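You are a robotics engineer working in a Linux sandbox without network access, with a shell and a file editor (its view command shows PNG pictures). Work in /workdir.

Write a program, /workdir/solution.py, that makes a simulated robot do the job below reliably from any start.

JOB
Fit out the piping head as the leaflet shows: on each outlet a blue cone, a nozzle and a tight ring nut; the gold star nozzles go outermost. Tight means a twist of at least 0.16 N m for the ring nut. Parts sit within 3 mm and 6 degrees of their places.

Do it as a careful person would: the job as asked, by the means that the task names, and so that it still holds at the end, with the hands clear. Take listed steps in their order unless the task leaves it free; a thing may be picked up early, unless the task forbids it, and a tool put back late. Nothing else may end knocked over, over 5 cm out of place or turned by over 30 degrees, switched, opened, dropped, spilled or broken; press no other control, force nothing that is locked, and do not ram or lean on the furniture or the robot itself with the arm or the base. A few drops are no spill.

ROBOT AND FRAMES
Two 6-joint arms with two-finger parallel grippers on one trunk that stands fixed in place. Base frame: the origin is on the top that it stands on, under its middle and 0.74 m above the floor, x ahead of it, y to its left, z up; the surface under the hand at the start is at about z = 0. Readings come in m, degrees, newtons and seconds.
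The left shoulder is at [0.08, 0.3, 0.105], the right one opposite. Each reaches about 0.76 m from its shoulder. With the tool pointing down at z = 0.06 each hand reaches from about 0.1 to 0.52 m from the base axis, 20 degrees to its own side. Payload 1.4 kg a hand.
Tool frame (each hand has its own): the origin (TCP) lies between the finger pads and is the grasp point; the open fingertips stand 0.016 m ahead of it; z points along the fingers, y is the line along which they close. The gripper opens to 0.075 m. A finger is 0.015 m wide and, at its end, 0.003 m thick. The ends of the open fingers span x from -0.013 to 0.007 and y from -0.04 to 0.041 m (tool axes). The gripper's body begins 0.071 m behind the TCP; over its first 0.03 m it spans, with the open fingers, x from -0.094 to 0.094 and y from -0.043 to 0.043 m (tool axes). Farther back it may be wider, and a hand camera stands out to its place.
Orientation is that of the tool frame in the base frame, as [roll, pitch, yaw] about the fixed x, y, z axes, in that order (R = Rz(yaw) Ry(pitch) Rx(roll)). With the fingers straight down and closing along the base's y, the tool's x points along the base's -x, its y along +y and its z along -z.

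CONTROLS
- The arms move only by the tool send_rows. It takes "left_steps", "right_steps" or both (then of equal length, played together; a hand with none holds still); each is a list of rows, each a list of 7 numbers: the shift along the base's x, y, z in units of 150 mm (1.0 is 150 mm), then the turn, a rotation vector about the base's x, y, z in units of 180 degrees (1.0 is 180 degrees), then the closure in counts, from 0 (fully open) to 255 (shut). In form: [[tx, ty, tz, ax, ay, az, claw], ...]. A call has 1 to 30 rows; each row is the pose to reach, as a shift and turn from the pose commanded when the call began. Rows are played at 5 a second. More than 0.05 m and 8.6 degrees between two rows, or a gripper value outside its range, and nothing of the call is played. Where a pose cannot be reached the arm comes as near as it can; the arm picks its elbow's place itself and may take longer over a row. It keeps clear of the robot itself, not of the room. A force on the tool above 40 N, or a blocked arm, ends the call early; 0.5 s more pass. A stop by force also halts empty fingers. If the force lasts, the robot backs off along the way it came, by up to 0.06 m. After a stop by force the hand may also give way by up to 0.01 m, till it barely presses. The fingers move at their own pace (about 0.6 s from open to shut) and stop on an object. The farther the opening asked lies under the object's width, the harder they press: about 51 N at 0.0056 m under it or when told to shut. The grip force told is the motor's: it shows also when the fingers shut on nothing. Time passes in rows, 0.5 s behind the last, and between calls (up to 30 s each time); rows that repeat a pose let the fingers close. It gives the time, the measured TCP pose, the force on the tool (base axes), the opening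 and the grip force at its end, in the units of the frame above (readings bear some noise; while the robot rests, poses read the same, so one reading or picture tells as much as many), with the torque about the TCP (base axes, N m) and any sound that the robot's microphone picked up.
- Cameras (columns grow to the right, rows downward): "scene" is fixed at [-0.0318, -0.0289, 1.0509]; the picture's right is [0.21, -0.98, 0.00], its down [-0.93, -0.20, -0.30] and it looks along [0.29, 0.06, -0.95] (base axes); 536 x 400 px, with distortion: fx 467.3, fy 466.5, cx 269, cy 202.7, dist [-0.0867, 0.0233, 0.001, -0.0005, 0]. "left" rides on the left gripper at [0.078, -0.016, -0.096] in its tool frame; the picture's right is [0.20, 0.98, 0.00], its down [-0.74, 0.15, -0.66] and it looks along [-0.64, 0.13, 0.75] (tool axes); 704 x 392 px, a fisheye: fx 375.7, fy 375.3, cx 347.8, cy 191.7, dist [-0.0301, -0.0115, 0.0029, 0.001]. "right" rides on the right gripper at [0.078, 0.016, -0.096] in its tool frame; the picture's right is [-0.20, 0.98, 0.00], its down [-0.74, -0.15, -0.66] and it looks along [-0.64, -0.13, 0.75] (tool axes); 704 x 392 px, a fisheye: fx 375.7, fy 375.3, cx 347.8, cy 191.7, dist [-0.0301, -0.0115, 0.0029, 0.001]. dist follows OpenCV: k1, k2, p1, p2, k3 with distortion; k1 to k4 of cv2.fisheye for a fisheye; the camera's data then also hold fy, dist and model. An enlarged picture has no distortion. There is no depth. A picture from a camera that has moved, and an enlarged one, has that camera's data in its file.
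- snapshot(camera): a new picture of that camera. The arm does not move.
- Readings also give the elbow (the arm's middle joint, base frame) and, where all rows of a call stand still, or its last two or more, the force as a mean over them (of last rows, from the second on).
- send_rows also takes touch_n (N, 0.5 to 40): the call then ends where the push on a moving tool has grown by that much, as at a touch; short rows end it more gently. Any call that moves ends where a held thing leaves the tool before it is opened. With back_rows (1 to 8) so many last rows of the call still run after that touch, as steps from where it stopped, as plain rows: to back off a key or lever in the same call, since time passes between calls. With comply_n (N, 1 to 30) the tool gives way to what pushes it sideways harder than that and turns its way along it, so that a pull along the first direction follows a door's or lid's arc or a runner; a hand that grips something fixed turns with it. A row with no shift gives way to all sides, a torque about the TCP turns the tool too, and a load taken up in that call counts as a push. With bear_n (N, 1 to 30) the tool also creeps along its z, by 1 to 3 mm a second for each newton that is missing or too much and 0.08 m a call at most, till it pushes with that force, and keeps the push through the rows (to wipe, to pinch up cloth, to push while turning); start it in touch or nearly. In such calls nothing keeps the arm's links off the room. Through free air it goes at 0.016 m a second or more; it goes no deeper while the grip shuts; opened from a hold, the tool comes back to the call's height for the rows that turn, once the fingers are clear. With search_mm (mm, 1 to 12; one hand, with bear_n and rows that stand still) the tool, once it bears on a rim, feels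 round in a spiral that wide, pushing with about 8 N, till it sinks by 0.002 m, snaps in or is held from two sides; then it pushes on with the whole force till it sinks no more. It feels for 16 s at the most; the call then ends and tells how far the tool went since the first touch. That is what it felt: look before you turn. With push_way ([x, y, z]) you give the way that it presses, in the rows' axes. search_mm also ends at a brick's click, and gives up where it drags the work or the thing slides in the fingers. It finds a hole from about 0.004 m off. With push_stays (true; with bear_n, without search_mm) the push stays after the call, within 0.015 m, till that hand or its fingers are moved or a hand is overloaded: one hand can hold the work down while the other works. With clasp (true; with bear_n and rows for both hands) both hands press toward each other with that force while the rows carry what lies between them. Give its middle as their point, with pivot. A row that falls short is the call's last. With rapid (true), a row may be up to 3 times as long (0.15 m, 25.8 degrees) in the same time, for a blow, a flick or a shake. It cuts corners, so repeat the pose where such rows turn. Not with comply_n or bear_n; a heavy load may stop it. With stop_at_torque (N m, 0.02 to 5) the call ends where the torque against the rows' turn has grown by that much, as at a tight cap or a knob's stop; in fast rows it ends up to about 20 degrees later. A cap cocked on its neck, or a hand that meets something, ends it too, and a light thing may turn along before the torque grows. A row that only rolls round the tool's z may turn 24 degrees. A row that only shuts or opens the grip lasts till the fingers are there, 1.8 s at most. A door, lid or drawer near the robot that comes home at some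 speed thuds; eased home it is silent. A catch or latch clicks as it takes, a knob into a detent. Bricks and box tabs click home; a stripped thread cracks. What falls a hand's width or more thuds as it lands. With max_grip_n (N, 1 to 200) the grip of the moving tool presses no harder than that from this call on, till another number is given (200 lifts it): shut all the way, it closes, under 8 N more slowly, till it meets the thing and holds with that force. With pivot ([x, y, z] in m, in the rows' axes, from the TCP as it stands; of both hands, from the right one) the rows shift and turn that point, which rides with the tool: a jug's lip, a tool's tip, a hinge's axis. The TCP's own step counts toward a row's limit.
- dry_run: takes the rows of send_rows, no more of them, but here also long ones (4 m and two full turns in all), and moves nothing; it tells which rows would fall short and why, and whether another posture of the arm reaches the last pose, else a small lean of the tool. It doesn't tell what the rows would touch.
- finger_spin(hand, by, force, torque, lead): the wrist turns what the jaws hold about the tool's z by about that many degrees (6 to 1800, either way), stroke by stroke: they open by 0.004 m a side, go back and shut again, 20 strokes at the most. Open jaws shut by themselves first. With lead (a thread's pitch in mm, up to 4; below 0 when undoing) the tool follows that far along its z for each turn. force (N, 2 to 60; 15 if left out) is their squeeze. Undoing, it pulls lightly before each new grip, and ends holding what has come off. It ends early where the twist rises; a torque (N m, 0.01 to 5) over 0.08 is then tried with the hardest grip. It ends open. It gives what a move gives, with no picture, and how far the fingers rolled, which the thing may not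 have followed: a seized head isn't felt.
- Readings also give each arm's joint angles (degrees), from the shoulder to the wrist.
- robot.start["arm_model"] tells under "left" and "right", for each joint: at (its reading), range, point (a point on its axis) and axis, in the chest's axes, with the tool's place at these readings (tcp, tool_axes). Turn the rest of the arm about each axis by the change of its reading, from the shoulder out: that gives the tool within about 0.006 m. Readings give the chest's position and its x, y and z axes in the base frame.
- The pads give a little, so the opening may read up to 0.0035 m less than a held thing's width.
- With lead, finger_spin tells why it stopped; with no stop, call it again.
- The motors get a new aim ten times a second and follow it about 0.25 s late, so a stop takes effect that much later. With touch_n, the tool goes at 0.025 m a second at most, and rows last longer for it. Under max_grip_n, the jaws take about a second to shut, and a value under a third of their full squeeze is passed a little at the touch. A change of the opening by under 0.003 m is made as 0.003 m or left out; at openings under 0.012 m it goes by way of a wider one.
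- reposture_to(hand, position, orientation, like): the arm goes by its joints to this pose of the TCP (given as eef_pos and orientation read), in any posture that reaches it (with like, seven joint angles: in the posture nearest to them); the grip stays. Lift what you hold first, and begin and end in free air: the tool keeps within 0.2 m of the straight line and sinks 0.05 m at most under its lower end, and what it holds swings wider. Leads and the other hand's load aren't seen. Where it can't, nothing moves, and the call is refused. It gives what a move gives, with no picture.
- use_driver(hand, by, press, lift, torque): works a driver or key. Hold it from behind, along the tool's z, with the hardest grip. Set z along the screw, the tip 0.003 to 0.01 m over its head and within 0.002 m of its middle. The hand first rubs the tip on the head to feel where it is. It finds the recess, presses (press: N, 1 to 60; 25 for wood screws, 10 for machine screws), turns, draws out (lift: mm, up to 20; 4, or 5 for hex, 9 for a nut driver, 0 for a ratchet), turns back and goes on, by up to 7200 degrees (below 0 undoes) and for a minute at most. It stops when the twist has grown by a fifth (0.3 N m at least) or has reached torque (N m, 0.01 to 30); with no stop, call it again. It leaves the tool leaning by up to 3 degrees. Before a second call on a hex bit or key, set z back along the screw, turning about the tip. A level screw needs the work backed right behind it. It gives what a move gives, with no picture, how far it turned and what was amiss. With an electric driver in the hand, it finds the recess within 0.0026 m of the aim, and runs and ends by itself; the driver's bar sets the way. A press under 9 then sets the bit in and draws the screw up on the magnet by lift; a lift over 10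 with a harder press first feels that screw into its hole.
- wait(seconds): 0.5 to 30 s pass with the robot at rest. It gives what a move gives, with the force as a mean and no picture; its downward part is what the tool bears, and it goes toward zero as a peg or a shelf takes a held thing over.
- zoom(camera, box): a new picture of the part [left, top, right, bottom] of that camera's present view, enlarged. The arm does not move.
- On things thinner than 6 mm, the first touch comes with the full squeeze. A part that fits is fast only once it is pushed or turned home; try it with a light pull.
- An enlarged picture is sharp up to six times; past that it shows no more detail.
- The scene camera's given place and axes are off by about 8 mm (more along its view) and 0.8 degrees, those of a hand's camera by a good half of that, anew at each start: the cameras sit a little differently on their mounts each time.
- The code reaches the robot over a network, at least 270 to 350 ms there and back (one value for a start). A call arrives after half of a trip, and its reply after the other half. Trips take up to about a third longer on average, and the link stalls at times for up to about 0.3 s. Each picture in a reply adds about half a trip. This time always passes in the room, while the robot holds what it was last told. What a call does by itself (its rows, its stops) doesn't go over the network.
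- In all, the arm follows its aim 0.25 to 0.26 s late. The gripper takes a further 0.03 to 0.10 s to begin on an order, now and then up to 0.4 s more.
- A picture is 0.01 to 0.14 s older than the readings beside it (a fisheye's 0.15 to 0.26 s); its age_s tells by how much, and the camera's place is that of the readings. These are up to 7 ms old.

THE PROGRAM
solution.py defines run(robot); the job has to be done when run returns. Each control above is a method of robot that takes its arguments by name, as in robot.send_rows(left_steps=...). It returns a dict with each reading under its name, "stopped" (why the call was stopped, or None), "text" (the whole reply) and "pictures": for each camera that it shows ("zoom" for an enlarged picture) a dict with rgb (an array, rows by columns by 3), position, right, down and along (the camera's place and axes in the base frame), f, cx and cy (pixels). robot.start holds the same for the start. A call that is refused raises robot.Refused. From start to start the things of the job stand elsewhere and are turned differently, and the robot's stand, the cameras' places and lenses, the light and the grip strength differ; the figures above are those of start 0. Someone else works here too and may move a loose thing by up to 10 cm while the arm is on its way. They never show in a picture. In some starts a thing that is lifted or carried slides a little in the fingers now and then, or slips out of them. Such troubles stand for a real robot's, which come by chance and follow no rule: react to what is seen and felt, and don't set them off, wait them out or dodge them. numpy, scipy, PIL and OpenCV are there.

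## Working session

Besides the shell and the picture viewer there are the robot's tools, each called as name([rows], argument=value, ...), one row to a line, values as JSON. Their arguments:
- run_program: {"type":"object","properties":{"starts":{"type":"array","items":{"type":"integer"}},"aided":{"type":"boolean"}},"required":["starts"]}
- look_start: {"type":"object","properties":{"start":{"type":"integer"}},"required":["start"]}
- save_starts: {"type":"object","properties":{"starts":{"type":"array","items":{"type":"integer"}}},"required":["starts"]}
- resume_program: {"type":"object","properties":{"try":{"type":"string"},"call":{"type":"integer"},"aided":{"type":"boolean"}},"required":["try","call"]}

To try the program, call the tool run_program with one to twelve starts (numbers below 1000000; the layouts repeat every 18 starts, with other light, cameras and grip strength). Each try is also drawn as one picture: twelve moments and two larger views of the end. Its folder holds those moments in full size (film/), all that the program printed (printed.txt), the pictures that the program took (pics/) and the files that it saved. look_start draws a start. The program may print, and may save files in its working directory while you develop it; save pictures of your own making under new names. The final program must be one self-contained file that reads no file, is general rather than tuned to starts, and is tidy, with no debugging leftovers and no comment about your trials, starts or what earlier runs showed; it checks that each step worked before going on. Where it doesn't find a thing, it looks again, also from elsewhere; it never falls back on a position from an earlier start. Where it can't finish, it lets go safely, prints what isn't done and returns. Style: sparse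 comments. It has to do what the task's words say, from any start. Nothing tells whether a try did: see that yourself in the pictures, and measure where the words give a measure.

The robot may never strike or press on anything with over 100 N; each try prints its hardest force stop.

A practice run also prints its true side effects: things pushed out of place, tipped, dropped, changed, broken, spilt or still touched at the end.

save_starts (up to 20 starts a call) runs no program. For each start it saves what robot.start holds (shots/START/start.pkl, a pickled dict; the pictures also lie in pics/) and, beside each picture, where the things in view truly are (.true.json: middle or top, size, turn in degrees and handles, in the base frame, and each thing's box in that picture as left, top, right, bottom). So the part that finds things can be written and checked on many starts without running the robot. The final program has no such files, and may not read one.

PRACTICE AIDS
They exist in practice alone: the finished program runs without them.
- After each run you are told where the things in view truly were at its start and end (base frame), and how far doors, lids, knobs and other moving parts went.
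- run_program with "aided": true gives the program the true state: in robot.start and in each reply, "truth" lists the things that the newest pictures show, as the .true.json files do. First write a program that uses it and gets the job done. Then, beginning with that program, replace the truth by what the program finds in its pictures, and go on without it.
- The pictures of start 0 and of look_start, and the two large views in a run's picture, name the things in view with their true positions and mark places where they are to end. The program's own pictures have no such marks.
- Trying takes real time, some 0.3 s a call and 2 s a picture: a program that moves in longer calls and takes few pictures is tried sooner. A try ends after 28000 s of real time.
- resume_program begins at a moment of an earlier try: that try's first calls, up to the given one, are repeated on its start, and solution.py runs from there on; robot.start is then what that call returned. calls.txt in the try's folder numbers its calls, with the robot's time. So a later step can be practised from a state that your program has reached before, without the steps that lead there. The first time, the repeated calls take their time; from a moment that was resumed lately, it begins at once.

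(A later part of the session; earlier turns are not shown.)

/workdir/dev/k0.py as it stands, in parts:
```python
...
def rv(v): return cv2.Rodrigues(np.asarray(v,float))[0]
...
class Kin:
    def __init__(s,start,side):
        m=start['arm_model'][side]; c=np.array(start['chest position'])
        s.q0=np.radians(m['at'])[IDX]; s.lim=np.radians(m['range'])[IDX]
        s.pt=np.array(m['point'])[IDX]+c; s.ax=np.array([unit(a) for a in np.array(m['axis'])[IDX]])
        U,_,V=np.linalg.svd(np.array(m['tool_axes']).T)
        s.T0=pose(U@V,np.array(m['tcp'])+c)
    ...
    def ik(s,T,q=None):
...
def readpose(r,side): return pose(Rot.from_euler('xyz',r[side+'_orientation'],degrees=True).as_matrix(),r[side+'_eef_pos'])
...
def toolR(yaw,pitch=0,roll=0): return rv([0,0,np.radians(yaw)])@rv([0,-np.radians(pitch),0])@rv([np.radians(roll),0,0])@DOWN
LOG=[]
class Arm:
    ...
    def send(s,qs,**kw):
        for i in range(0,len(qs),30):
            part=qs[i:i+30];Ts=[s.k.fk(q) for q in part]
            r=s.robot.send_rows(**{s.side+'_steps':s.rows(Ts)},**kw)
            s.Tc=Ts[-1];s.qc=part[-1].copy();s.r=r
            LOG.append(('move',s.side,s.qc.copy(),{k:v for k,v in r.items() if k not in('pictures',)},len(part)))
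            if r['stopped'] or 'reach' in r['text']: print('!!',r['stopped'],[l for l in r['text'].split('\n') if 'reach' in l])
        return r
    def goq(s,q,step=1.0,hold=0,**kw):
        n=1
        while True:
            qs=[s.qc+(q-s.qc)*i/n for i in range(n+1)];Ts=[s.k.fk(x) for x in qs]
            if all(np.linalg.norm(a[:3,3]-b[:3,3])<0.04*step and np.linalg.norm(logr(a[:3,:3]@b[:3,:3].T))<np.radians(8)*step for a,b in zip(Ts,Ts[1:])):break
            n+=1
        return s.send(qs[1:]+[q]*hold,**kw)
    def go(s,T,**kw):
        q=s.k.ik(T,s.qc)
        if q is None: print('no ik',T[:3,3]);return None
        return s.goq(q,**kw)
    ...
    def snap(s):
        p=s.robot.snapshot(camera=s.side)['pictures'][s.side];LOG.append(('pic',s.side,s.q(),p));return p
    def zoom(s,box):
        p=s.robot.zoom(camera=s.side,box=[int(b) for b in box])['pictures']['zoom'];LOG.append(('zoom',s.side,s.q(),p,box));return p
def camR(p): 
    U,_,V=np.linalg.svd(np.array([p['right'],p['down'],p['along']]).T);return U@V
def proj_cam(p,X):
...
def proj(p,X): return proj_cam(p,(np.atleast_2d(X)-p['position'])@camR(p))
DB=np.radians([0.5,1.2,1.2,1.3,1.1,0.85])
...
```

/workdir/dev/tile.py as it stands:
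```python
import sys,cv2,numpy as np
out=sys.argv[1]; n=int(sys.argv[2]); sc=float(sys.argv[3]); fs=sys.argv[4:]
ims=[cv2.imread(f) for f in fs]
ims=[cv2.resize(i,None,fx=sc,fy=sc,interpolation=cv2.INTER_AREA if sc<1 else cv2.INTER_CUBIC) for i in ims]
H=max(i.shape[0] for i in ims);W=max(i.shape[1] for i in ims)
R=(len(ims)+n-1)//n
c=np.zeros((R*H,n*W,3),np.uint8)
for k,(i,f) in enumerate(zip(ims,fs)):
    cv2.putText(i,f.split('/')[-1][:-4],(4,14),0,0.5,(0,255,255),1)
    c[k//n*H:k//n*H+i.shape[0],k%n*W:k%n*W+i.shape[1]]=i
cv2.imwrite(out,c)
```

View /workdir/v/a.png

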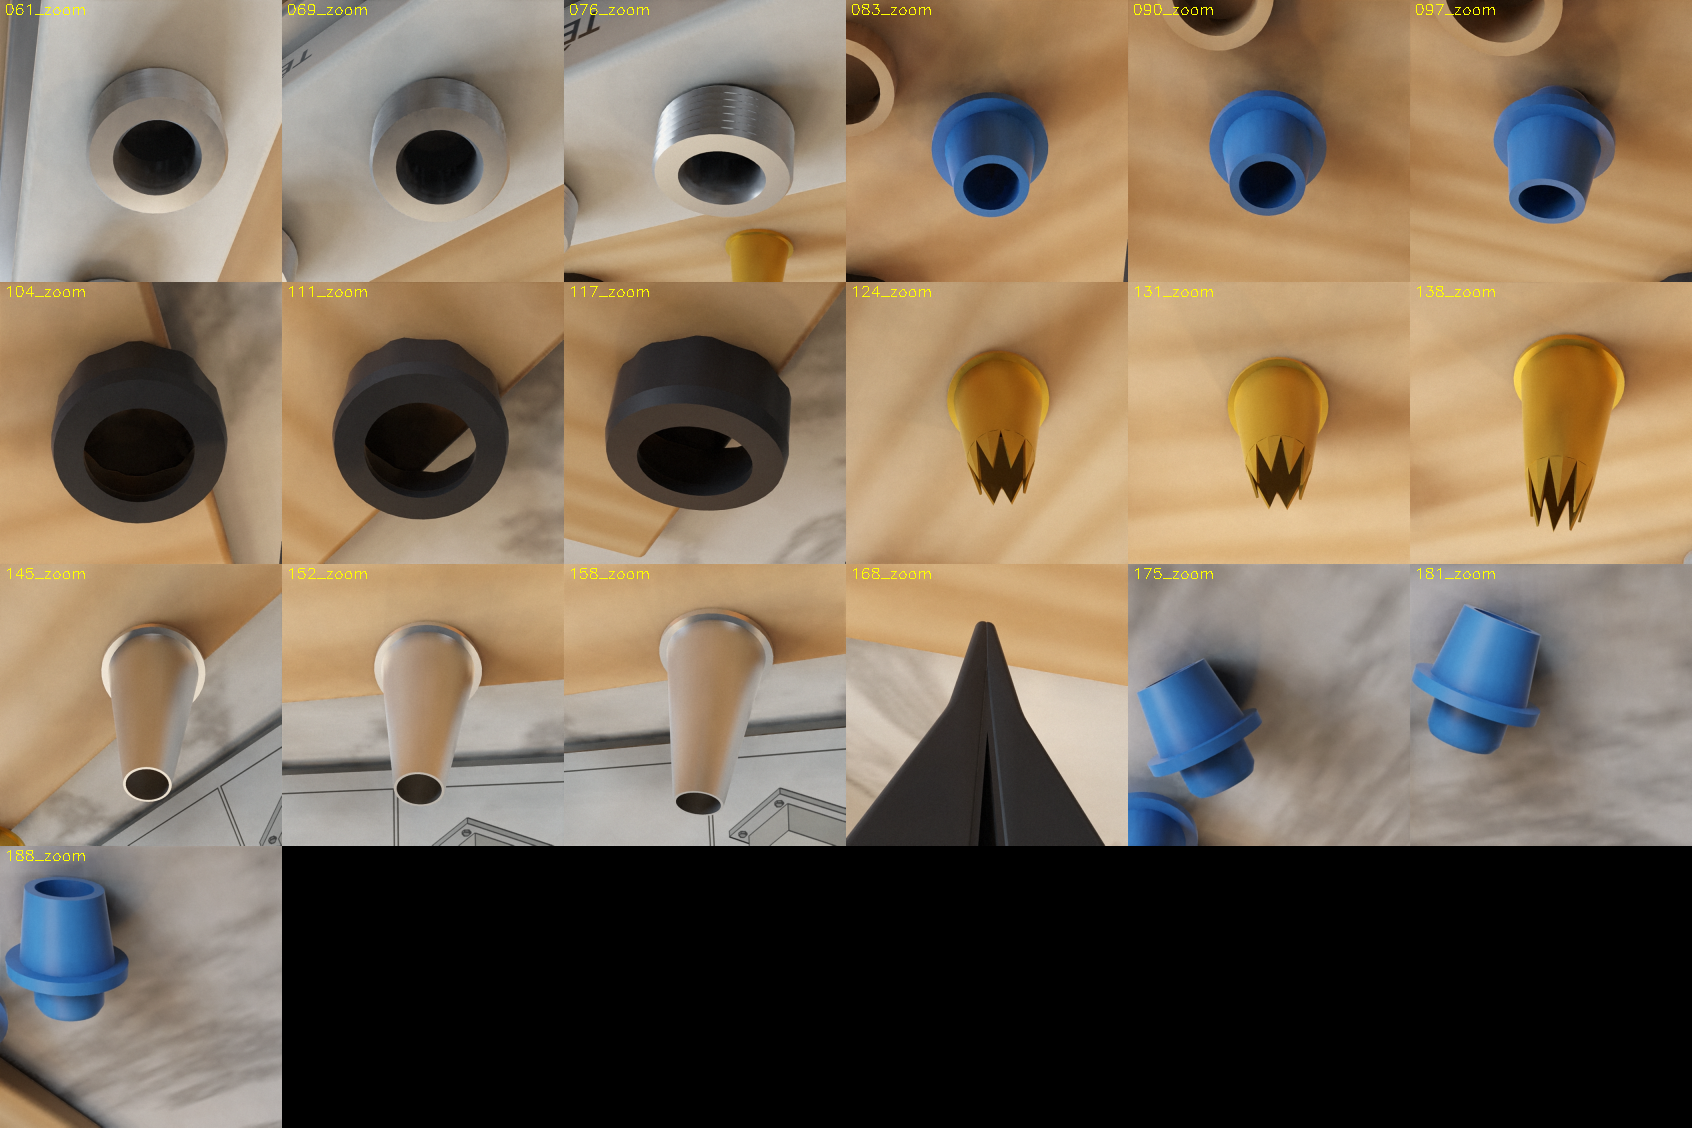

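View /workdir/v/b.png

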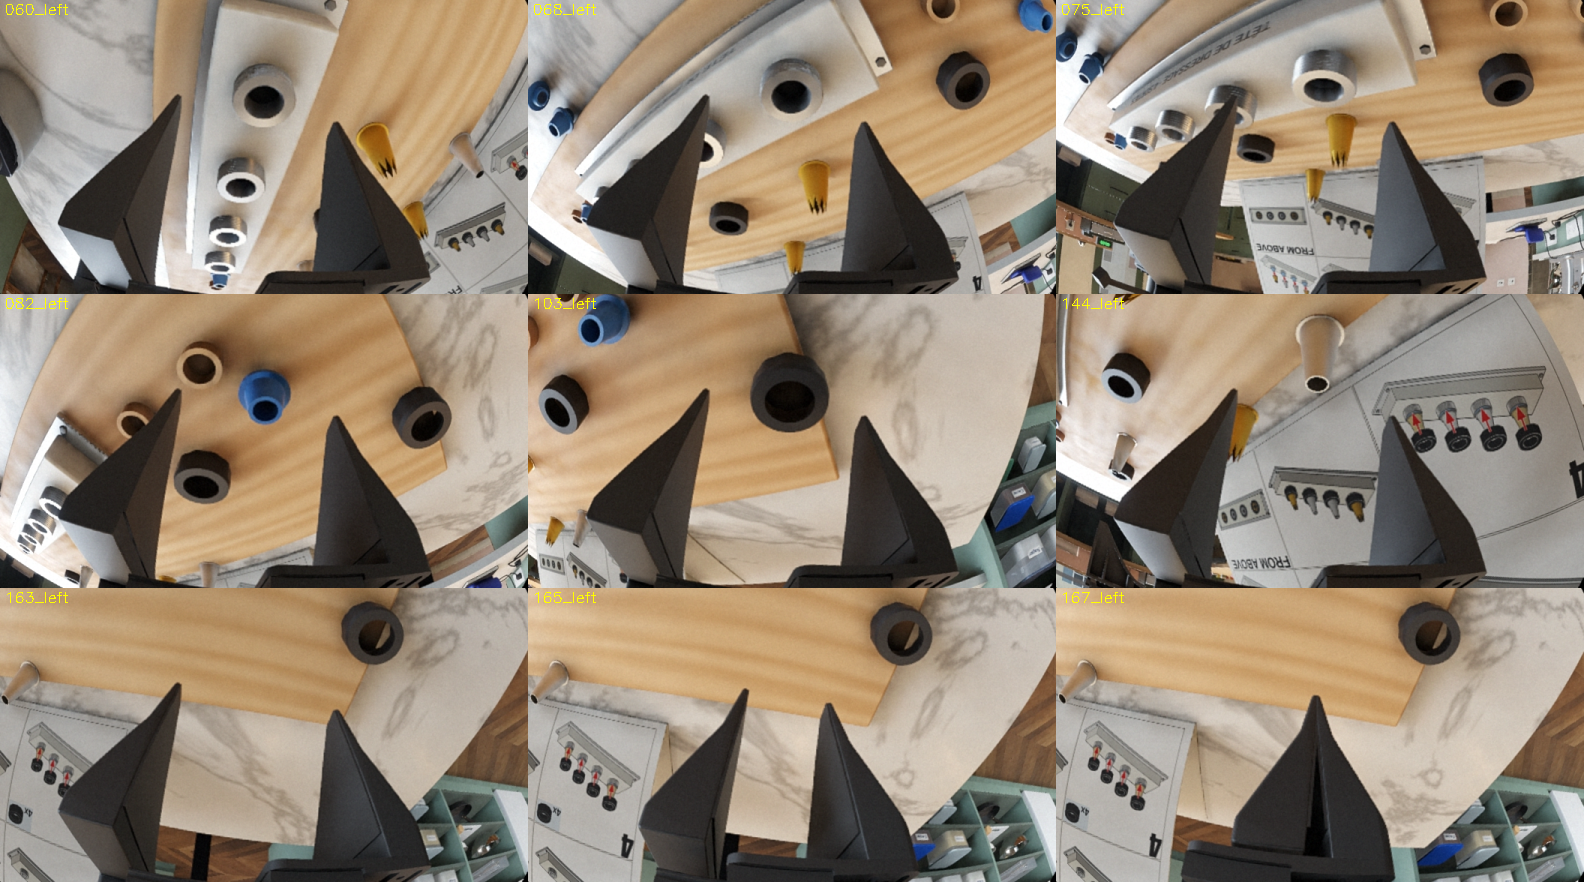

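```bash
cd /workdir; mkdir -p src; cat > src/a_geom.py <<'E'
"""Fits cones, nozzles and ring nuts to the piping head, guided by the hand cameras."""
import cv2
import numpy as np
from scipy.spatial.transform import Rotation

MM = 1e-3
DEG = np.pi / 180
UP = np.array([0.0, 0.0, 1.0])
norm = np.linalg.norm


# ---------------------------------------------------------------- geometry

def unit(v):
    v = np.asarray(v, float)
    return v / (norm(v, axis=-1, keepdims=True) + 1e-12)


def cross(a, b):
    a, b = np.asarray(a), np.asarray(b)
    return a[..., [1, 2, 0]] * b[..., [2, 0, 1]] - a[..., [2, 0, 1]] * b[..., [1, 2, 0]]


def turn(vector):
    return cv2.Rodrigues(np.asarray(vector, float))[0]


def turn_of(R):
    return Rotation.from_matrix(R).as_rotvec()


def angle(a, b):
    return float(np.arctan2(norm(cross(a, b)), np.dot(a, b)))


def swing(a, b):
    """The shortest turn that takes direction a to direction b."""
    return turn(unit(cross(a, b)) * angle(a, b))


def across(axis):
    u = unit(cross(axis, [1.0, 0, 0] if abs(axis[0]) < 0.8 else [0, 1.0, 0]))
    return u, cross(axis, u)


def pose(R, p):
    T = np.eye(4)
    T[:3, :3], T[:3, 3] = R, p
    return T


def inverse(T):
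    return pose(T[:3, :3].T, -T[:3, :3].T @ T[:3, 3])


def carry(T, points):
    return points @ T[:3, :3].T + T[:3, 3]


def shifted(T, by):
    return pose(T[:3, :3], T[:3, 3] + by)


class Place:
    """Where a turned part is: the middle of its foot and the direction of its axis."""

    def __init__(self, foot, axis=UP):
        self.foot, self.axis = np.array(foot, float), unit(axis)

    def at(self, height):
        return self.foot + height * self.axis

    def moved(self, T):
        return Place(carry(T, self.foot), T[:3, :3] @ self.axis)

    def split(self, point):
        """A point's sideways offset from the axis, and its height along it."""
        height = float((point - self.foot) @ self.axis)
        return point - self.at(height), height


class Shape:
    """A turned part: its section as (radius, height, shows as an edge) in mm."""

    def __init__(self, section, limbs):
        table = np.array(section, float)
        self.r, self.z = table[:, 0] * MM, table[:, 1] * MM
        self.rims = np.flatnonzero(table[:, 2])
        self.limbs = limbs
        self.height, self.radius = self.z.max(), self.r.max()
        self.middle = (self.z.max() + self.z.min()) / 2

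    def hides(self, place, eye, points):
        """Which of the points this part covers, seen from the eye."""
        B = np.array([*across(place.axis), place.axis])
        P, D = (points - place.foot) @ B.T, unit(eye - points) @ B.T
        hidden = np.zeros(len(P), bool)
        with np.errstate(all="ignore"):
            for r0, z0, r1, z1 in zip(self.r, self.z, self.r[1:], self.z[1:]):
                if abs(z1 - z0) < 1e-7:
                    t = (z0 - P[:, 2]) / D[:, 2]
                    r = np.hypot(P[:, 0] + t * D[:, 0], P[:, 1] + t * D[:, 1])
                    hidden |= (t > 0.2 * MM) & (r > min(r0, r1)) & (r < max(r0, r1))
                    continue
                k = (r1 - r0) / (z1 - z0)
                r = r0 + k * (P[:, 2] - z0)
                a = D[:, 0] ** 2 + D[:, 1] ** 2 - (k * D[:, 2]) ** 2
                b = P[:, 0] * D[:, 0] + P[:, 1] * D[:, 1] - r * k * D[:, 2]
                root = np.sqrt(b * b - a * (P[:, 0] ** 2 + P[:, 1] ** 2 - r * r))
                for t in ((-b + root) / a, (-b - root) / a):
                    z = P[:, 2] + t * D[:, 2]
                    hidden |= (t > 0.2 * MM) & (z > min(z0, z1)) & (z < max(z0, z1))
        return hidden

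    def edges(self, place, eye, spacing):
        """Points on the visible rims and outlines, and their tangents."""
        side, eye_z = place.split(eye)
        u = unit(side) if norm(side) > 1e-6 else across(place.axis)[0]
        v = cross(place.axis, u)
        points, tangents = [], []
        for i in self.rims:
            t = np.linspace(0, 2 * np.pi, max(8, int(2 * np.pi * self.r[i] / spacing)), endpoint=False)[:, None]
            points.append(place.at(self.z[i]) + self.r[i] * (np.cos(t) * u + np.sin(t) * v))
            tangents.append(np.cos(t) * v - np.sin(t) * u)
        for i in self.limbs:
            dr, dz = self.r[i + 1] - self.r[i], self.z[i + 1] - self.z[i]
            c = (self.r[i] + dr / dz * (eye_z - self.z[i])) / max(norm(side), 1e-6)
            if abs(c) < 0.98:
                n = max(1, int(0.7 * abs(dz) / spacing))
                s = (np.arange(n)[:, None] + 0.5) / n
                for sign in (1, -1):
                    out = c * u + sign * np.sqrt(1 - c * c) * v
                    points.append(place.foot + (self.z[i] + s * dz) * place.axis + (self.r[i] + s * dr) * out)
                    tangents.append(np.tile(unit(dz * place.axis + dr * out), (n, 1)))
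        points, tangents = np.vstack(points), np.vstack(tangents)
        seen = ~self.hides(place, eye, points)
        return points[seen], tangents[seen]

E
cat > dev/shapefit.py <<'E'
import sys,pickle; sys.path.insert(0,'dev'); sys.path.insert(0,'src')
from a_geom import *
from k0 import proj_cam,camR
from scipy.optimize import least_squares
np.set_printoptions(precision=2,suppress=True,linewidth=200)
L=pickle.load(open('runs/005_start8/log.pkl','rb'))
V={}
for i,l in enumerate(L):
    if l[0]=='what': V.setdefault(l[1],[]).append((L[i+1][3],np.array(l[2])))
def cone(d): return Shape([(d['rb'],0,1),(d['rc'],0,1),(d['rs'],d['zc'],0),(d['rs'],d['z1'],0),(15,d['z1'],1),(15,d['z2'],1),(d['r2'],d['z2'],1),(d['r3'],d['h'],1),(d['rb'],d['h'],1),(d['rb'],0,0)],[1,2,4,6])
def outlet(d): return Shape([(16,-d['h'],1),(16,0,1),(d['rb'],0,1),(d['rb'],-d['h'],0)],[0])
def nut(d): return Shape([(17,0,0),(d['ro'],0,1),(d['ro'],d['zc'],0),(d['rc'],d['zc'],1),(d['rt'],18,1),(d['rb'],18,1),(d['rb'],d['zl'],1),(17,d['zl'],0),(17,0,0)],[1])
def plain(d): return Shape([(12,0,0),(15,0,1),(15,d['z1'],1),(d['r1'],d['z1'],1),(d['r2'],d['h'],1),(d['rb'],d['h'],1),(12,0,0)],[3])
def star(d): return Shape([(12,0,0),(15,0,1),(15,d['z1'],1),(d['r1'],d['z1'],1),(d['r2'],33,0),(7,45,0),(0,45,0)],[3])
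M={'cone':(cone,dict(rb=6.5,rc=7,rs=8.7,zc=2,z1=9,z2=12,r2=11.7,r3=8.7,h=29)),'outlet':(outlet,dict(h=14,rb=9.3)),
'nut':(nut,dict(ro=21.5,zc=16,rc=21.5,rt=20,rb=13,zl=15)),'plain':(plain,dict(z1=1,r1=12.7,r2=5,rb=4.5,h=45)),'star':(star,dict(z1=1,r1=12.7,r2=9))}
def normals(p,X,T):
    u=proj_cam(p,X);t=unit(proj_cam(p,X+1e-4*T)-u);return u,np.c_[-t[:,1],t[:,0]]
def coarse(p,sh,pls):
    k=4;im=cv2.resize(p['rgb'],None,fx=1/k,fy=1/k,interpolation=cv2.INTER_AREA).astype(np.float32)
    im=cv2.GaussianBlur(np.log(im+20),(0,0),1.5);gx=cv2.Sobel(im,-1,1,0)/8;gy=cv2.Sobel(im,-1,0,1)/8
    xx,yy,xy=(gx*gx).sum(2),(gy*gy).sum(2),(gx*gy).sum(2);m=xx+yy+0.03**2
    A=np.pad((xx-yy)/m,200);B=np.pad(2*xy/m,200);best=(-1,);R=60
    for pl in pls:
      for s in np.arange(0.85,1.16,0.03):
        q=Place(pl.foot*s,pl.axis);X,T=sh.edges(q,np.zeros(3),2e-3);u,n=normals(p,X,T);u=np.round((u+0.5)/k-0.5).astype(int)+200
        S=0
        for (x,y),(a,b) in zip(u,n): S=S+(a*a-b*b)*A[y-R:y+R+1,x-R:x+R+1]+2*a*b*B[y-R:y+R+1,x-R:x+R+1]
        S/=len(u);j,i=np.unravel_index(S.argmax(),S.shape)
        if S.max()>best[0]:
            z=q.at(sh.middle)[2];best=(S.max(),Place(q.foot+[(i-R)*k*z/p['f'],(j-R)*k*z/p['f'],0],q.axis))
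    return best
def find(im,u,n,R):
    s=np.arange(-R-1,R+2)[None,:];t=np.c_[-n[:,1],n[:,0]];P=0
    for o in(-1.5,0,1.5):
        P=P+cv2.remap(im,(u[:,:1]+o*t[:,:1]+s*n[:,:1]).astype('f4'),(u[:,1:]+o*t[:,1:]+s*n[:,1:]).astype('f4'),cv2.INTER_LINEAR,borderMode=cv2.BORDER_REPLICATE)/3
    g=norm(P[:,2:]-P[:,:-2],axis=2)/2;s=s[0,2:-2]
    c=g[:,1:-1];pk=(c>=g[:,2:])&(c>=g[:,:-2])
    j=(pk*c/(c+6)*np.exp(-0.5*(s/(R*0.5))**2)).argmax(1);i=np.arange(len(u))
    a,b,d=g[i,j],g[i,j+1],g[i,j+2]
    return s[j]+np.clip(0.5*(a-d)/(a-2*b+d-1e-6),-.5,.5),b*pk[i,j]
def mv(pl,x):
    e=across(pl.axis);return Place(pl.foot+x[:3]*MM,pl.axis+(x[3]*e[0]+x[4]*e[1])*DEG)
from scipy.spatial import cKDTree
tiles=[]
for name,(fn,d) in M.items():
    views=V[name]+(V['lying'] if name=='cone' else []);pls=[];sh=fn(d)
    for k,(p,X) in enumerate(views):
        Ti=inverse(pose(camR(p),p['position']))
        axs=[UP] if k<3 else [np.array([np.cos(t)*.94,np.sin(t)*.94,-.34]) for t in np.arange(0,6.28,0.15)]
        sc,pl=coarse(p,sh,[Place(X-a*sh.middle,a).moved(Ti) for a in axs]);pls.append(pl)
    ims=[cv2.GaussianBlur(p['rgb'].astype('f4'),(0,0),0.8) for p,_ in views]
    keys=list(d)
    for it,R in enumerate([20,20,14,14,10,10,8,8,6,6,5,4,4,4]):
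        obs=[]
        for (p,_),pl,im in zip(views,pls,ims):
            u,n=normals(p,*fn(d).edges(pl,np.zeros(3),0.6e-3));o,g=find(im,u,n,R);ok=g>2
            obs.append(((u+o[:,None]*n)[ok],u[ok],n[ok],(g/(g+6))[ok]))
        def res(x):
            sh=fn({k:d[k]+x[i] for i,k in enumerate(keys)});out=[x[:len(keys)]*(100 if it<2 else 0.5)]
            for k,((p,_),pl,(w,u0,n0,g)) in enumerate(zip(views,pls,obs)):
                u,n=normals(p,*sh.edges(mv(pl,x[len(keys)+5*k:][:5]),np.zeros(3),0.6e-3))
                j=cKDTree(np.c_[u,20*n]).query(np.c_[u0,20*n0])[1];out.append(((w-u[j])*n[j]).sum(1)*g)
            return np.concatenate(out)
        x=np.zeros(len(keys)+5*len(views));r0=res(x);J=np.array([(res(x+1e-4*e)-r0)/1e-4 for e in np.eye(len(x))]).T
        bad=np.abs(J).max(1)>60;bad[:len(keys)]=False;J[bad]=0
        for _ in range(6):
            r=r0+J@x;w=1/(1+(r/(R/6))**2);w[:len(keys)]=1;x=-np.linalg.solve(J.T@(J*w[:,None])+1e-3*np.eye(len(x)),J.T@(w*r0))
        d={k:d[k]+x[i] for i,k in enumerate(keys)};pls=[mv(pl,x[len(keys)+5*k:][:5]) for k,pl in enumerate(pls)]
    print(name,{k:round(float(v),2) for k,v in d.items()},'med',np.median(np.abs(r)).round(2))
    for (p,X),pl in zip(views,pls):
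        w=pl.moved(pose(camR(p),p['position']));print('   ',(w.at(fn(d).middle)-X)*1000,w.axis/DEG,round(norm(pl.foot),4))
        im=p['rgb'][:,:,::-1].copy();u,n=normals(p,*fn(d).edges(pl,np.zeros(3),1e-3))
        for a in u: cv2.circle(im,(int(a[0]*8),int(a[1]*8)),9,(0,255,0),-1,cv2.LINE_AA,3)
        c=np.clip(((u.max(0)+u.min(0))/2).astype(int),270,704-270);tiles.append(im[c[1]-270:c[1]+270,c[0]-270:c[0]+270])
sel=[tiles[i] for i in (2,4,8,11,14,17)]
cv2.imwrite('v/a.png',np.vstack([np.hstack(sel[:3]),np.hstack(sel[3:])]))
E
python3 dev/shapefit.py
```

```text
cone {'rb': 6.74, 'rc': 7.77, 'rs': 8.95, 'zc': 1.91, 'z1': 9.99, 'z2': 13.05, 'r2': 11.62, 'r3': 9.01, 'h': 29.06} med 0.09
    [ 1.01 -0.14  1.23] [ 1.33  0.11 57.28] 0.172
    [ 0.2  -0.57  1.13] [ 1.07 -0.06 57.29] 0.1711
    [ 0.17  0.61 -0.6 ] [ 0.96 -1.31 57.27] 0.1589
    [  5.99 -16.35  12.82] [-31.45 -44.79 -16.96] 0.155
    [ 12.42 -19.29  13.98] [-31.09 -44.86 -17.42] 0.1481
    [  9.11 -22.39   6.15] [-31.9  -44.37 -17.21] 0.1575
outlet {'h': 13.99, 'rb': 10.39} med 0.29
    [2.33 4.94 4.47] [ 1.6  -1.01 57.26] 0.1451
    [0.18 4.4  4.56] [ 1.56 -1.07 57.26] 0.1456
    [2.14 3.94 0.92] [-0.01 -0.58 57.29] 0.1443
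nut {'ro': 21.82, 'zc': 13.96, 'rc': 21.88, 'rt': 20.9, 'rb': 13.69, 'zl': 15.21} med 0.13
    [ 0.33 -0.59  2.09] [ 1.44 -0.   57.28] 0.1665
    [ 0.04 -1.11  1.75] [ 1.07 -0.13 57.29] 0.1664
    [ 0.9  -1.55 -0.4 ] [ 1.14 -1.21 57.27] 0.1548
plain {'z1': 0.01, 'r1': 13.05, 'r2': 5.33, 'rb': 5.33, 'h': 43.38} med 0.09
    [2.02 0.85 1.98] [ 0.43 -0.13 57.29] 0.1767
    [ 1.47 -0.21  2.13] [ 0.48 -0.48 57.29] 0.1747
    [ 2.52 -0.    1.12] [ 0.1  -0.88 57.29] 0.1639
star {'z1': 0.01, 'r1': 13.05, 'r2': 8.5} med 0.2
    [1.77 3.1  4.43] [-0.61  3.03 57.21] 0.1839
    [1.91 2.09 4.38] [ 0.53  0.05 57.29] 0.1856
    [1.54 2.77 2.87] [-3.24  1.52 57.18] 0.1682
```

View /workdir/v/a.png

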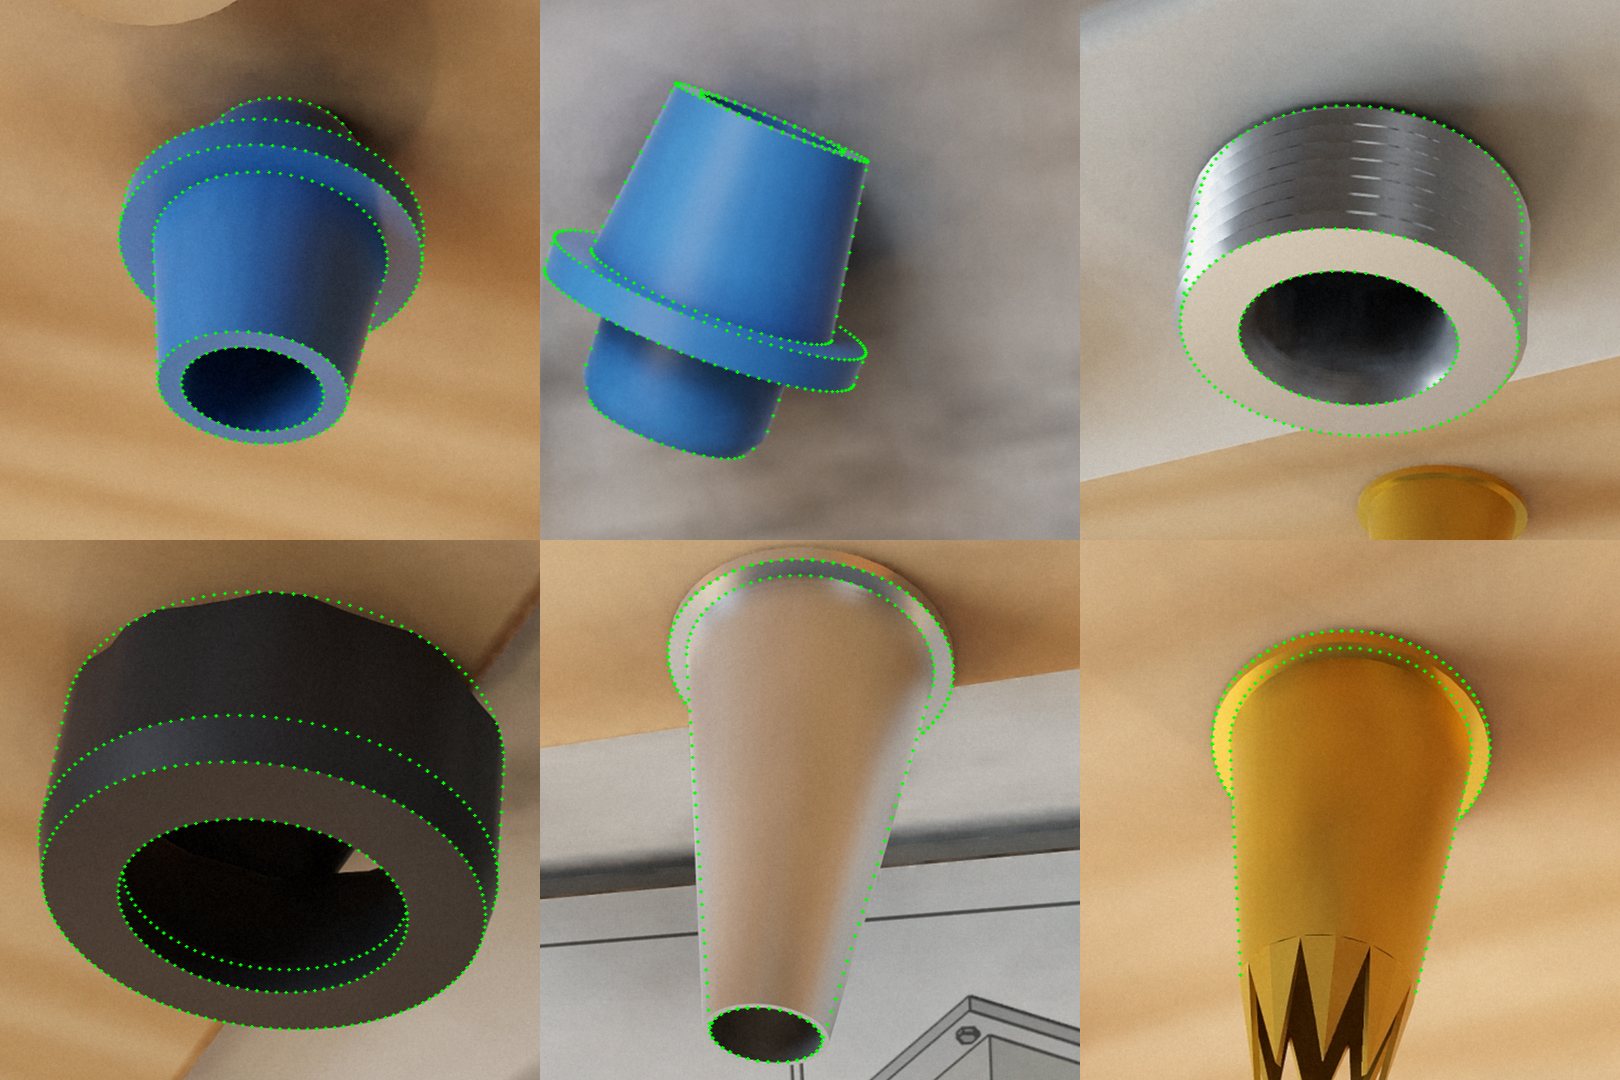

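```bash
cd /workdir; python3 - <<'E'
s=open('dev/shapefit.py').read()
s=s.replace("def outlet(d): return Shape([(16,-d['h'],1),(16,0,1),(d['rb'],0,1),(d['rb'],-d['h'],0)],[0])","def outlet(d): return Shape([(d['rt'],-d['h'],1),(d['rt'],-2,0),(16,-1.9,0),(16,0,1),(d['rb'],0,1),(d['rb'],-d['h'],0)],[0])")
s=s.replace("dict(h=14,rb=9.3)","dict(h=13.5,rb=10.3,rt=16.9)")
s=s.replace("def plain(d): return Shape([(12,0,0),(15,0,1),(15,d['z1'],1),(d['r1'],d['z1'],1),(d['r2'],d['h'],1),(d['rb'],d['h'],1),(12,0,0)],[3])","def plain(d): return Shape([(12,0,0),(d['r0'],0,1),(d['r0'],d['z1'],1),(d['r1'],d['z1'],1),(d['r2'],45,1),(d['rb'],45,1),(12,0,0)],[3])")
s=s.replace("dict(z1=1,r1=12.7,r2=5,rb=4.5,h=45)","dict(z1=1.3,r1=13.05,r2=6,rb=5.3,r0=15)")
s=s.replace("(d['r2'],33,0),(7,45,0),(0,45,0)],[3])","(d['r2'],d['zt'],1),(7,45,0),(0,45,0)],[3])").replace("dict(z1=1,r1=12.7,r2=9)","dict(z1=1.3,r1=13.05,r2=8.5,zt=35)")
s=s.replace("x[:len(keys)]*(100 if it<2 else 0.5)","x[:len(keys)]*(1000 if it<9 else 2)").replace("[20,20,14,14,10,10,8,8,6,6,5,4,4,4]","[20,20,14,14,10,10,8,8,6,6,5,4,4,4,3,3,3]")
s=s.replace("(2,4,8,11,14,17)","(6,8,12,14,15,17)")
open('dev/shapefit.py','w').write(s)
E
python3 dev/shapefit.py
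```

```text
cone {'rb': 6.74, 'rc': 6.72, 'rs': 8.75, 'zc': 2.01, 'z1': 9.43, 'z2': 12.48, 'r2': 11.61, 'r3': 9.01, 'h': 28.5} med 0.1
    [ 1.01 -0.13  1.54] [ 1.32  0.12 57.28] 0.1715
    [ 0.19 -0.57  1.43] [ 1.05 -0.07 57.29] 0.1706
    [ 0.18  0.6  -0.32] [ 0.92 -1.31 57.27] 0.1586
    [  4.58 -16.56  15.83] [-29.78 -44.77 -19.79] 0.1508
    [ 11.65 -21.67  18.93] [-30.84 -43.91 -20.08] 0.1418
    [  8.94 -22.61   6.08] [-31.89 -44.38 -17.23] 0.1572
outlet {'h': 12.98, 'rb': 10.42, 'rt': 16.78} med 0.11
    [2.53 4.14 3.84] [ 1.3   0.12 57.28] 0.1464
    [0.85 3.79 3.75] [ 1.15  0.09 57.28] 0.1472
    [2.06 4.   1.48] [ 0.04 -0.64 57.29] 0.1442
nut {'ro': 21.83, 'zc': 13.96, 'rc': 21.88, 'rt': 20.89, 'rb': 13.69, 'zl': 15.23} med 0.12
    [ 0.33 -0.59  2.1 ] [ 1.43  0.   57.28] 0.1665
    [ 0.04 -1.12  1.76] [ 1.06 -0.14 57.29] 0.1664
    [ 0.9  -1.55 -0.39] [ 1.13 -1.22 57.27] 0.1548
plain {'z1': 1.48, 'r1': 13.07, 'r2': 6.03, 'rb': 5.34, 'r0': 15.03} med 0.1
    [2.17 0.66 0.94] [ 0.41 -0.1  57.29] 0.1783
    [ 1.71 -0.27  1.12] [ 0.43 -0.47 57.29] 0.1763
    [ 2.76 -0.1   0.2 ] [ 0.02 -0.86 57.29] 0.1653
star {'z1': 1.49, 'r1': 13.08, 'r2': 8.56, 'zt': 33.13} med 0.11
    [2.6  1.83 2.73] [ 1.04  0.6  57.28] 0.1856
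    [1.95 2.13 2.95] [ 0.76  0.16 57.29] 0.1868
    [3.26 1.73 1.42] [ 0.01 -0.48 57.29] 0.1696
```

View /workdir/v/a.png

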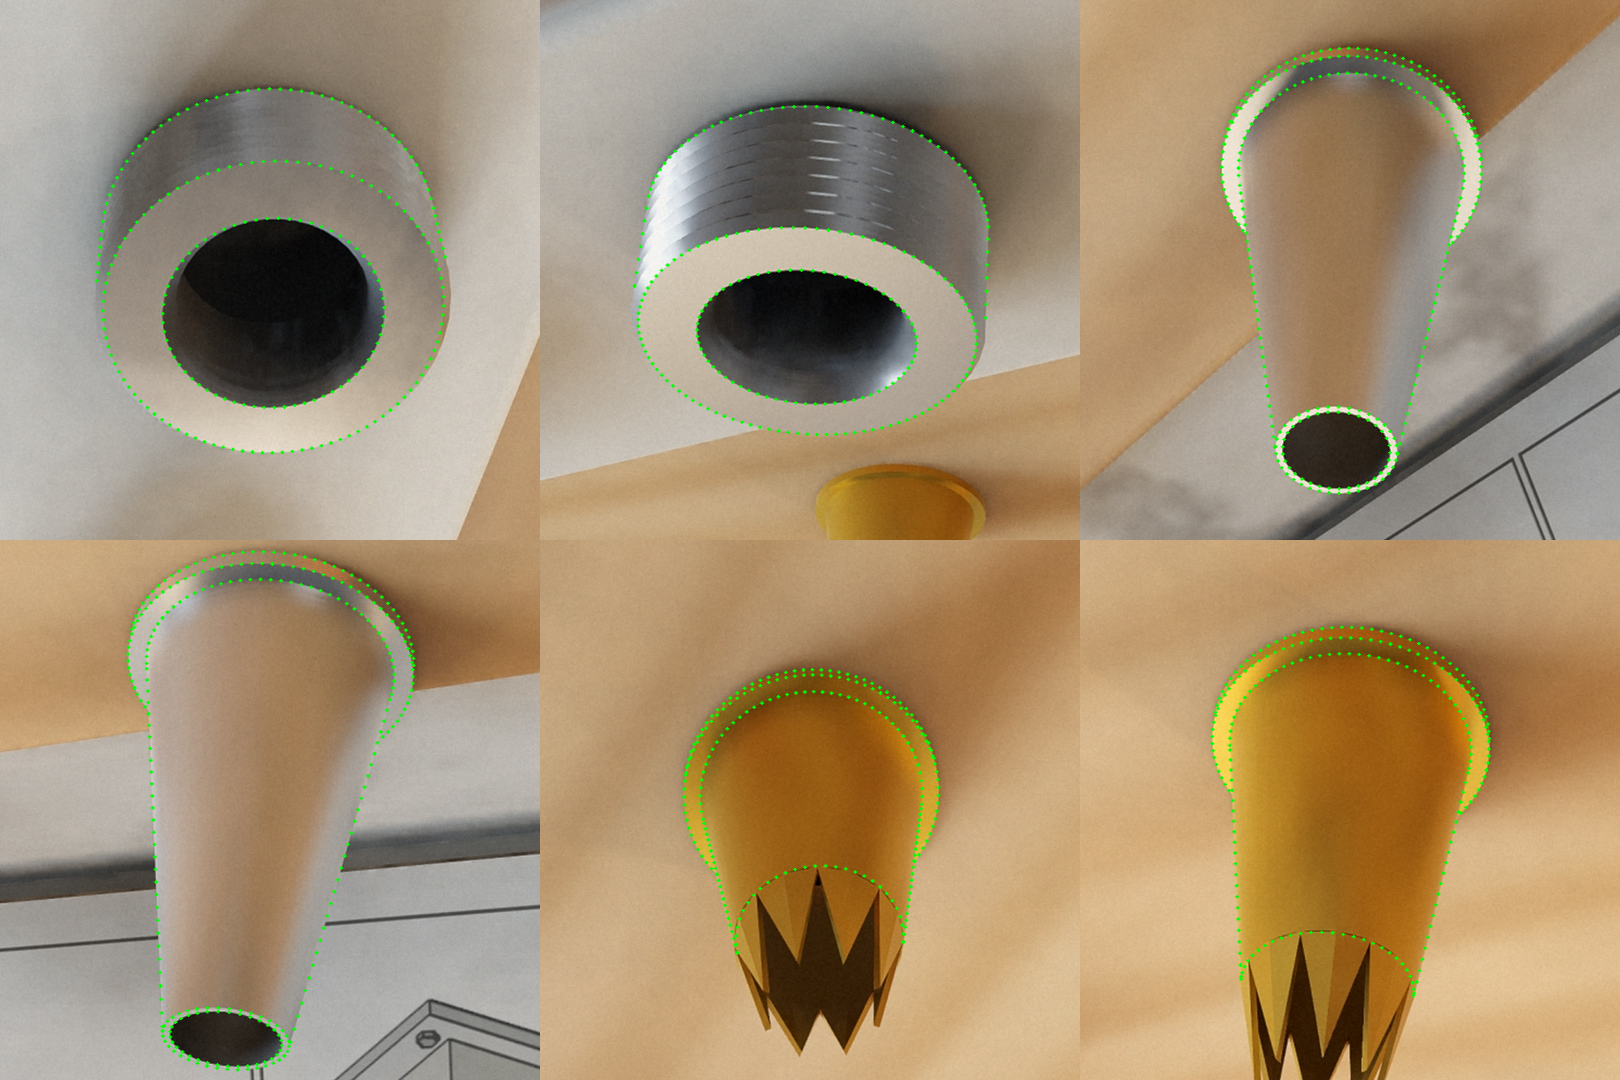

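```bash
cd /workdir
cat dev/k0.py > solution.py; cat >> solution.py <<'E'
def settle(a):
    q=a.qc.copy();a.send([q+DB*x*(-1)**i for i,x in enumerate(np.linspace(1.4,0.7,6)) for _ in (0,1)]+[q],rapid=True)
def run(robot):
    rng=np.random.default_rng(int(robot.start['left_eef_pos'][2]*1e4))
    LOG.append(('start',{k:v for k,v in robot.start.items()}))
    sc=robot.start['pictures']['scene']
    arms={s:Arm(robot,s) for s in ('left','right')}
    for side,a in arms.items():
        sg=1 if side=='left' else -1
        a.go(pose(toolR(sg*70,10),[0.06+0.3*np.cos(1.2),sg*(0.3+0.3*np.sin(1.2)),0.16]));a.park=a.qc.copy()
    LOG.append(('scene',robot.snapshot(camera='scene')['pictures']['scene']))
    for y in (-0.33,0,0.33):
        u=proj(sc,[[x,y+d,0.02] for x in (0.07,0.53) for d in (-0.18,0.18)])
        box=np.r_[np.maximum(u.min(0),0),np.minimum(u.max(0),[536,400])]
        LOG.append(('scene',robot.zoom(camera='scene',box=[int(b) for b in box])['pictures']['zoom']))
    for side,a in arms.items():
        sg=1 if side=='left' else -1
        n=0
        for az in (25,-15,-55,-85):
            t=np.radians(az);a.go(pose(toolR(sg*az,-5),[0.06+0.2*np.cos(t),sg*(0.3+0.2*np.sin(t)),0.15]));settle(a);a.snap()
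        while n<10:
            az=rng.uniform(-75,10);t=np.radians(az);r=rng.uniform(0.2,0.38)
            T=pose(toolR(sg*az+rng.uniform(-90,90),0),[0.06+r*np.cos(t),sg*(0.3+r*np.sin(t)),rng.uniform(0.11,0.15)])
            T[:3,:3]=rv(np.r_[rng.normal(0,0.2,2),0])@T[:3,:3]
            if a.k.ik(T,a.qc) is None or T[0,3]<0.17: continue
            n+=1;a.go(T)
            if n%2: a.snap()
            settle(a);a.snap()
        if side=='left' and abs(sc['position'][1])<0.1:
            P=np.array([0.38,0.05,0.3]);v=unit(sc['position']-P);z=unit([0.7,-0.7,0]);z=unit(z-v*(z@v))
            for x,claw in ((-v,0),(-v,255),(np.cross(v,z),0)):
                a.claw=claw
                a.go(pose(np.array([x,np.cross(z,x),z]).T,P));settle(a)
                u=proj(sc,P-0.07*z)[0]
                LOG.append(('hand',a.q(),readpose(a.r,side),robot.zoom(camera='scene',box=[int(b) for b in np.r_[u-[100,75],u+[100,75]]])['pictures']['zoom']))
                u=proj(sc,P-0.03*z)[0]
                LOG.append(('hand',a.q(),readpose(a.r,side),robot.zoom(camera='scene',box=[int(b) for b in np.r_[u-[60,45],u+[60,45]]])['pictures']['zoom']))
        a.goq(a.park)
    pickle.dump(LOG,open('log.pkl','wb'))
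E
```

```text
(no output)
```

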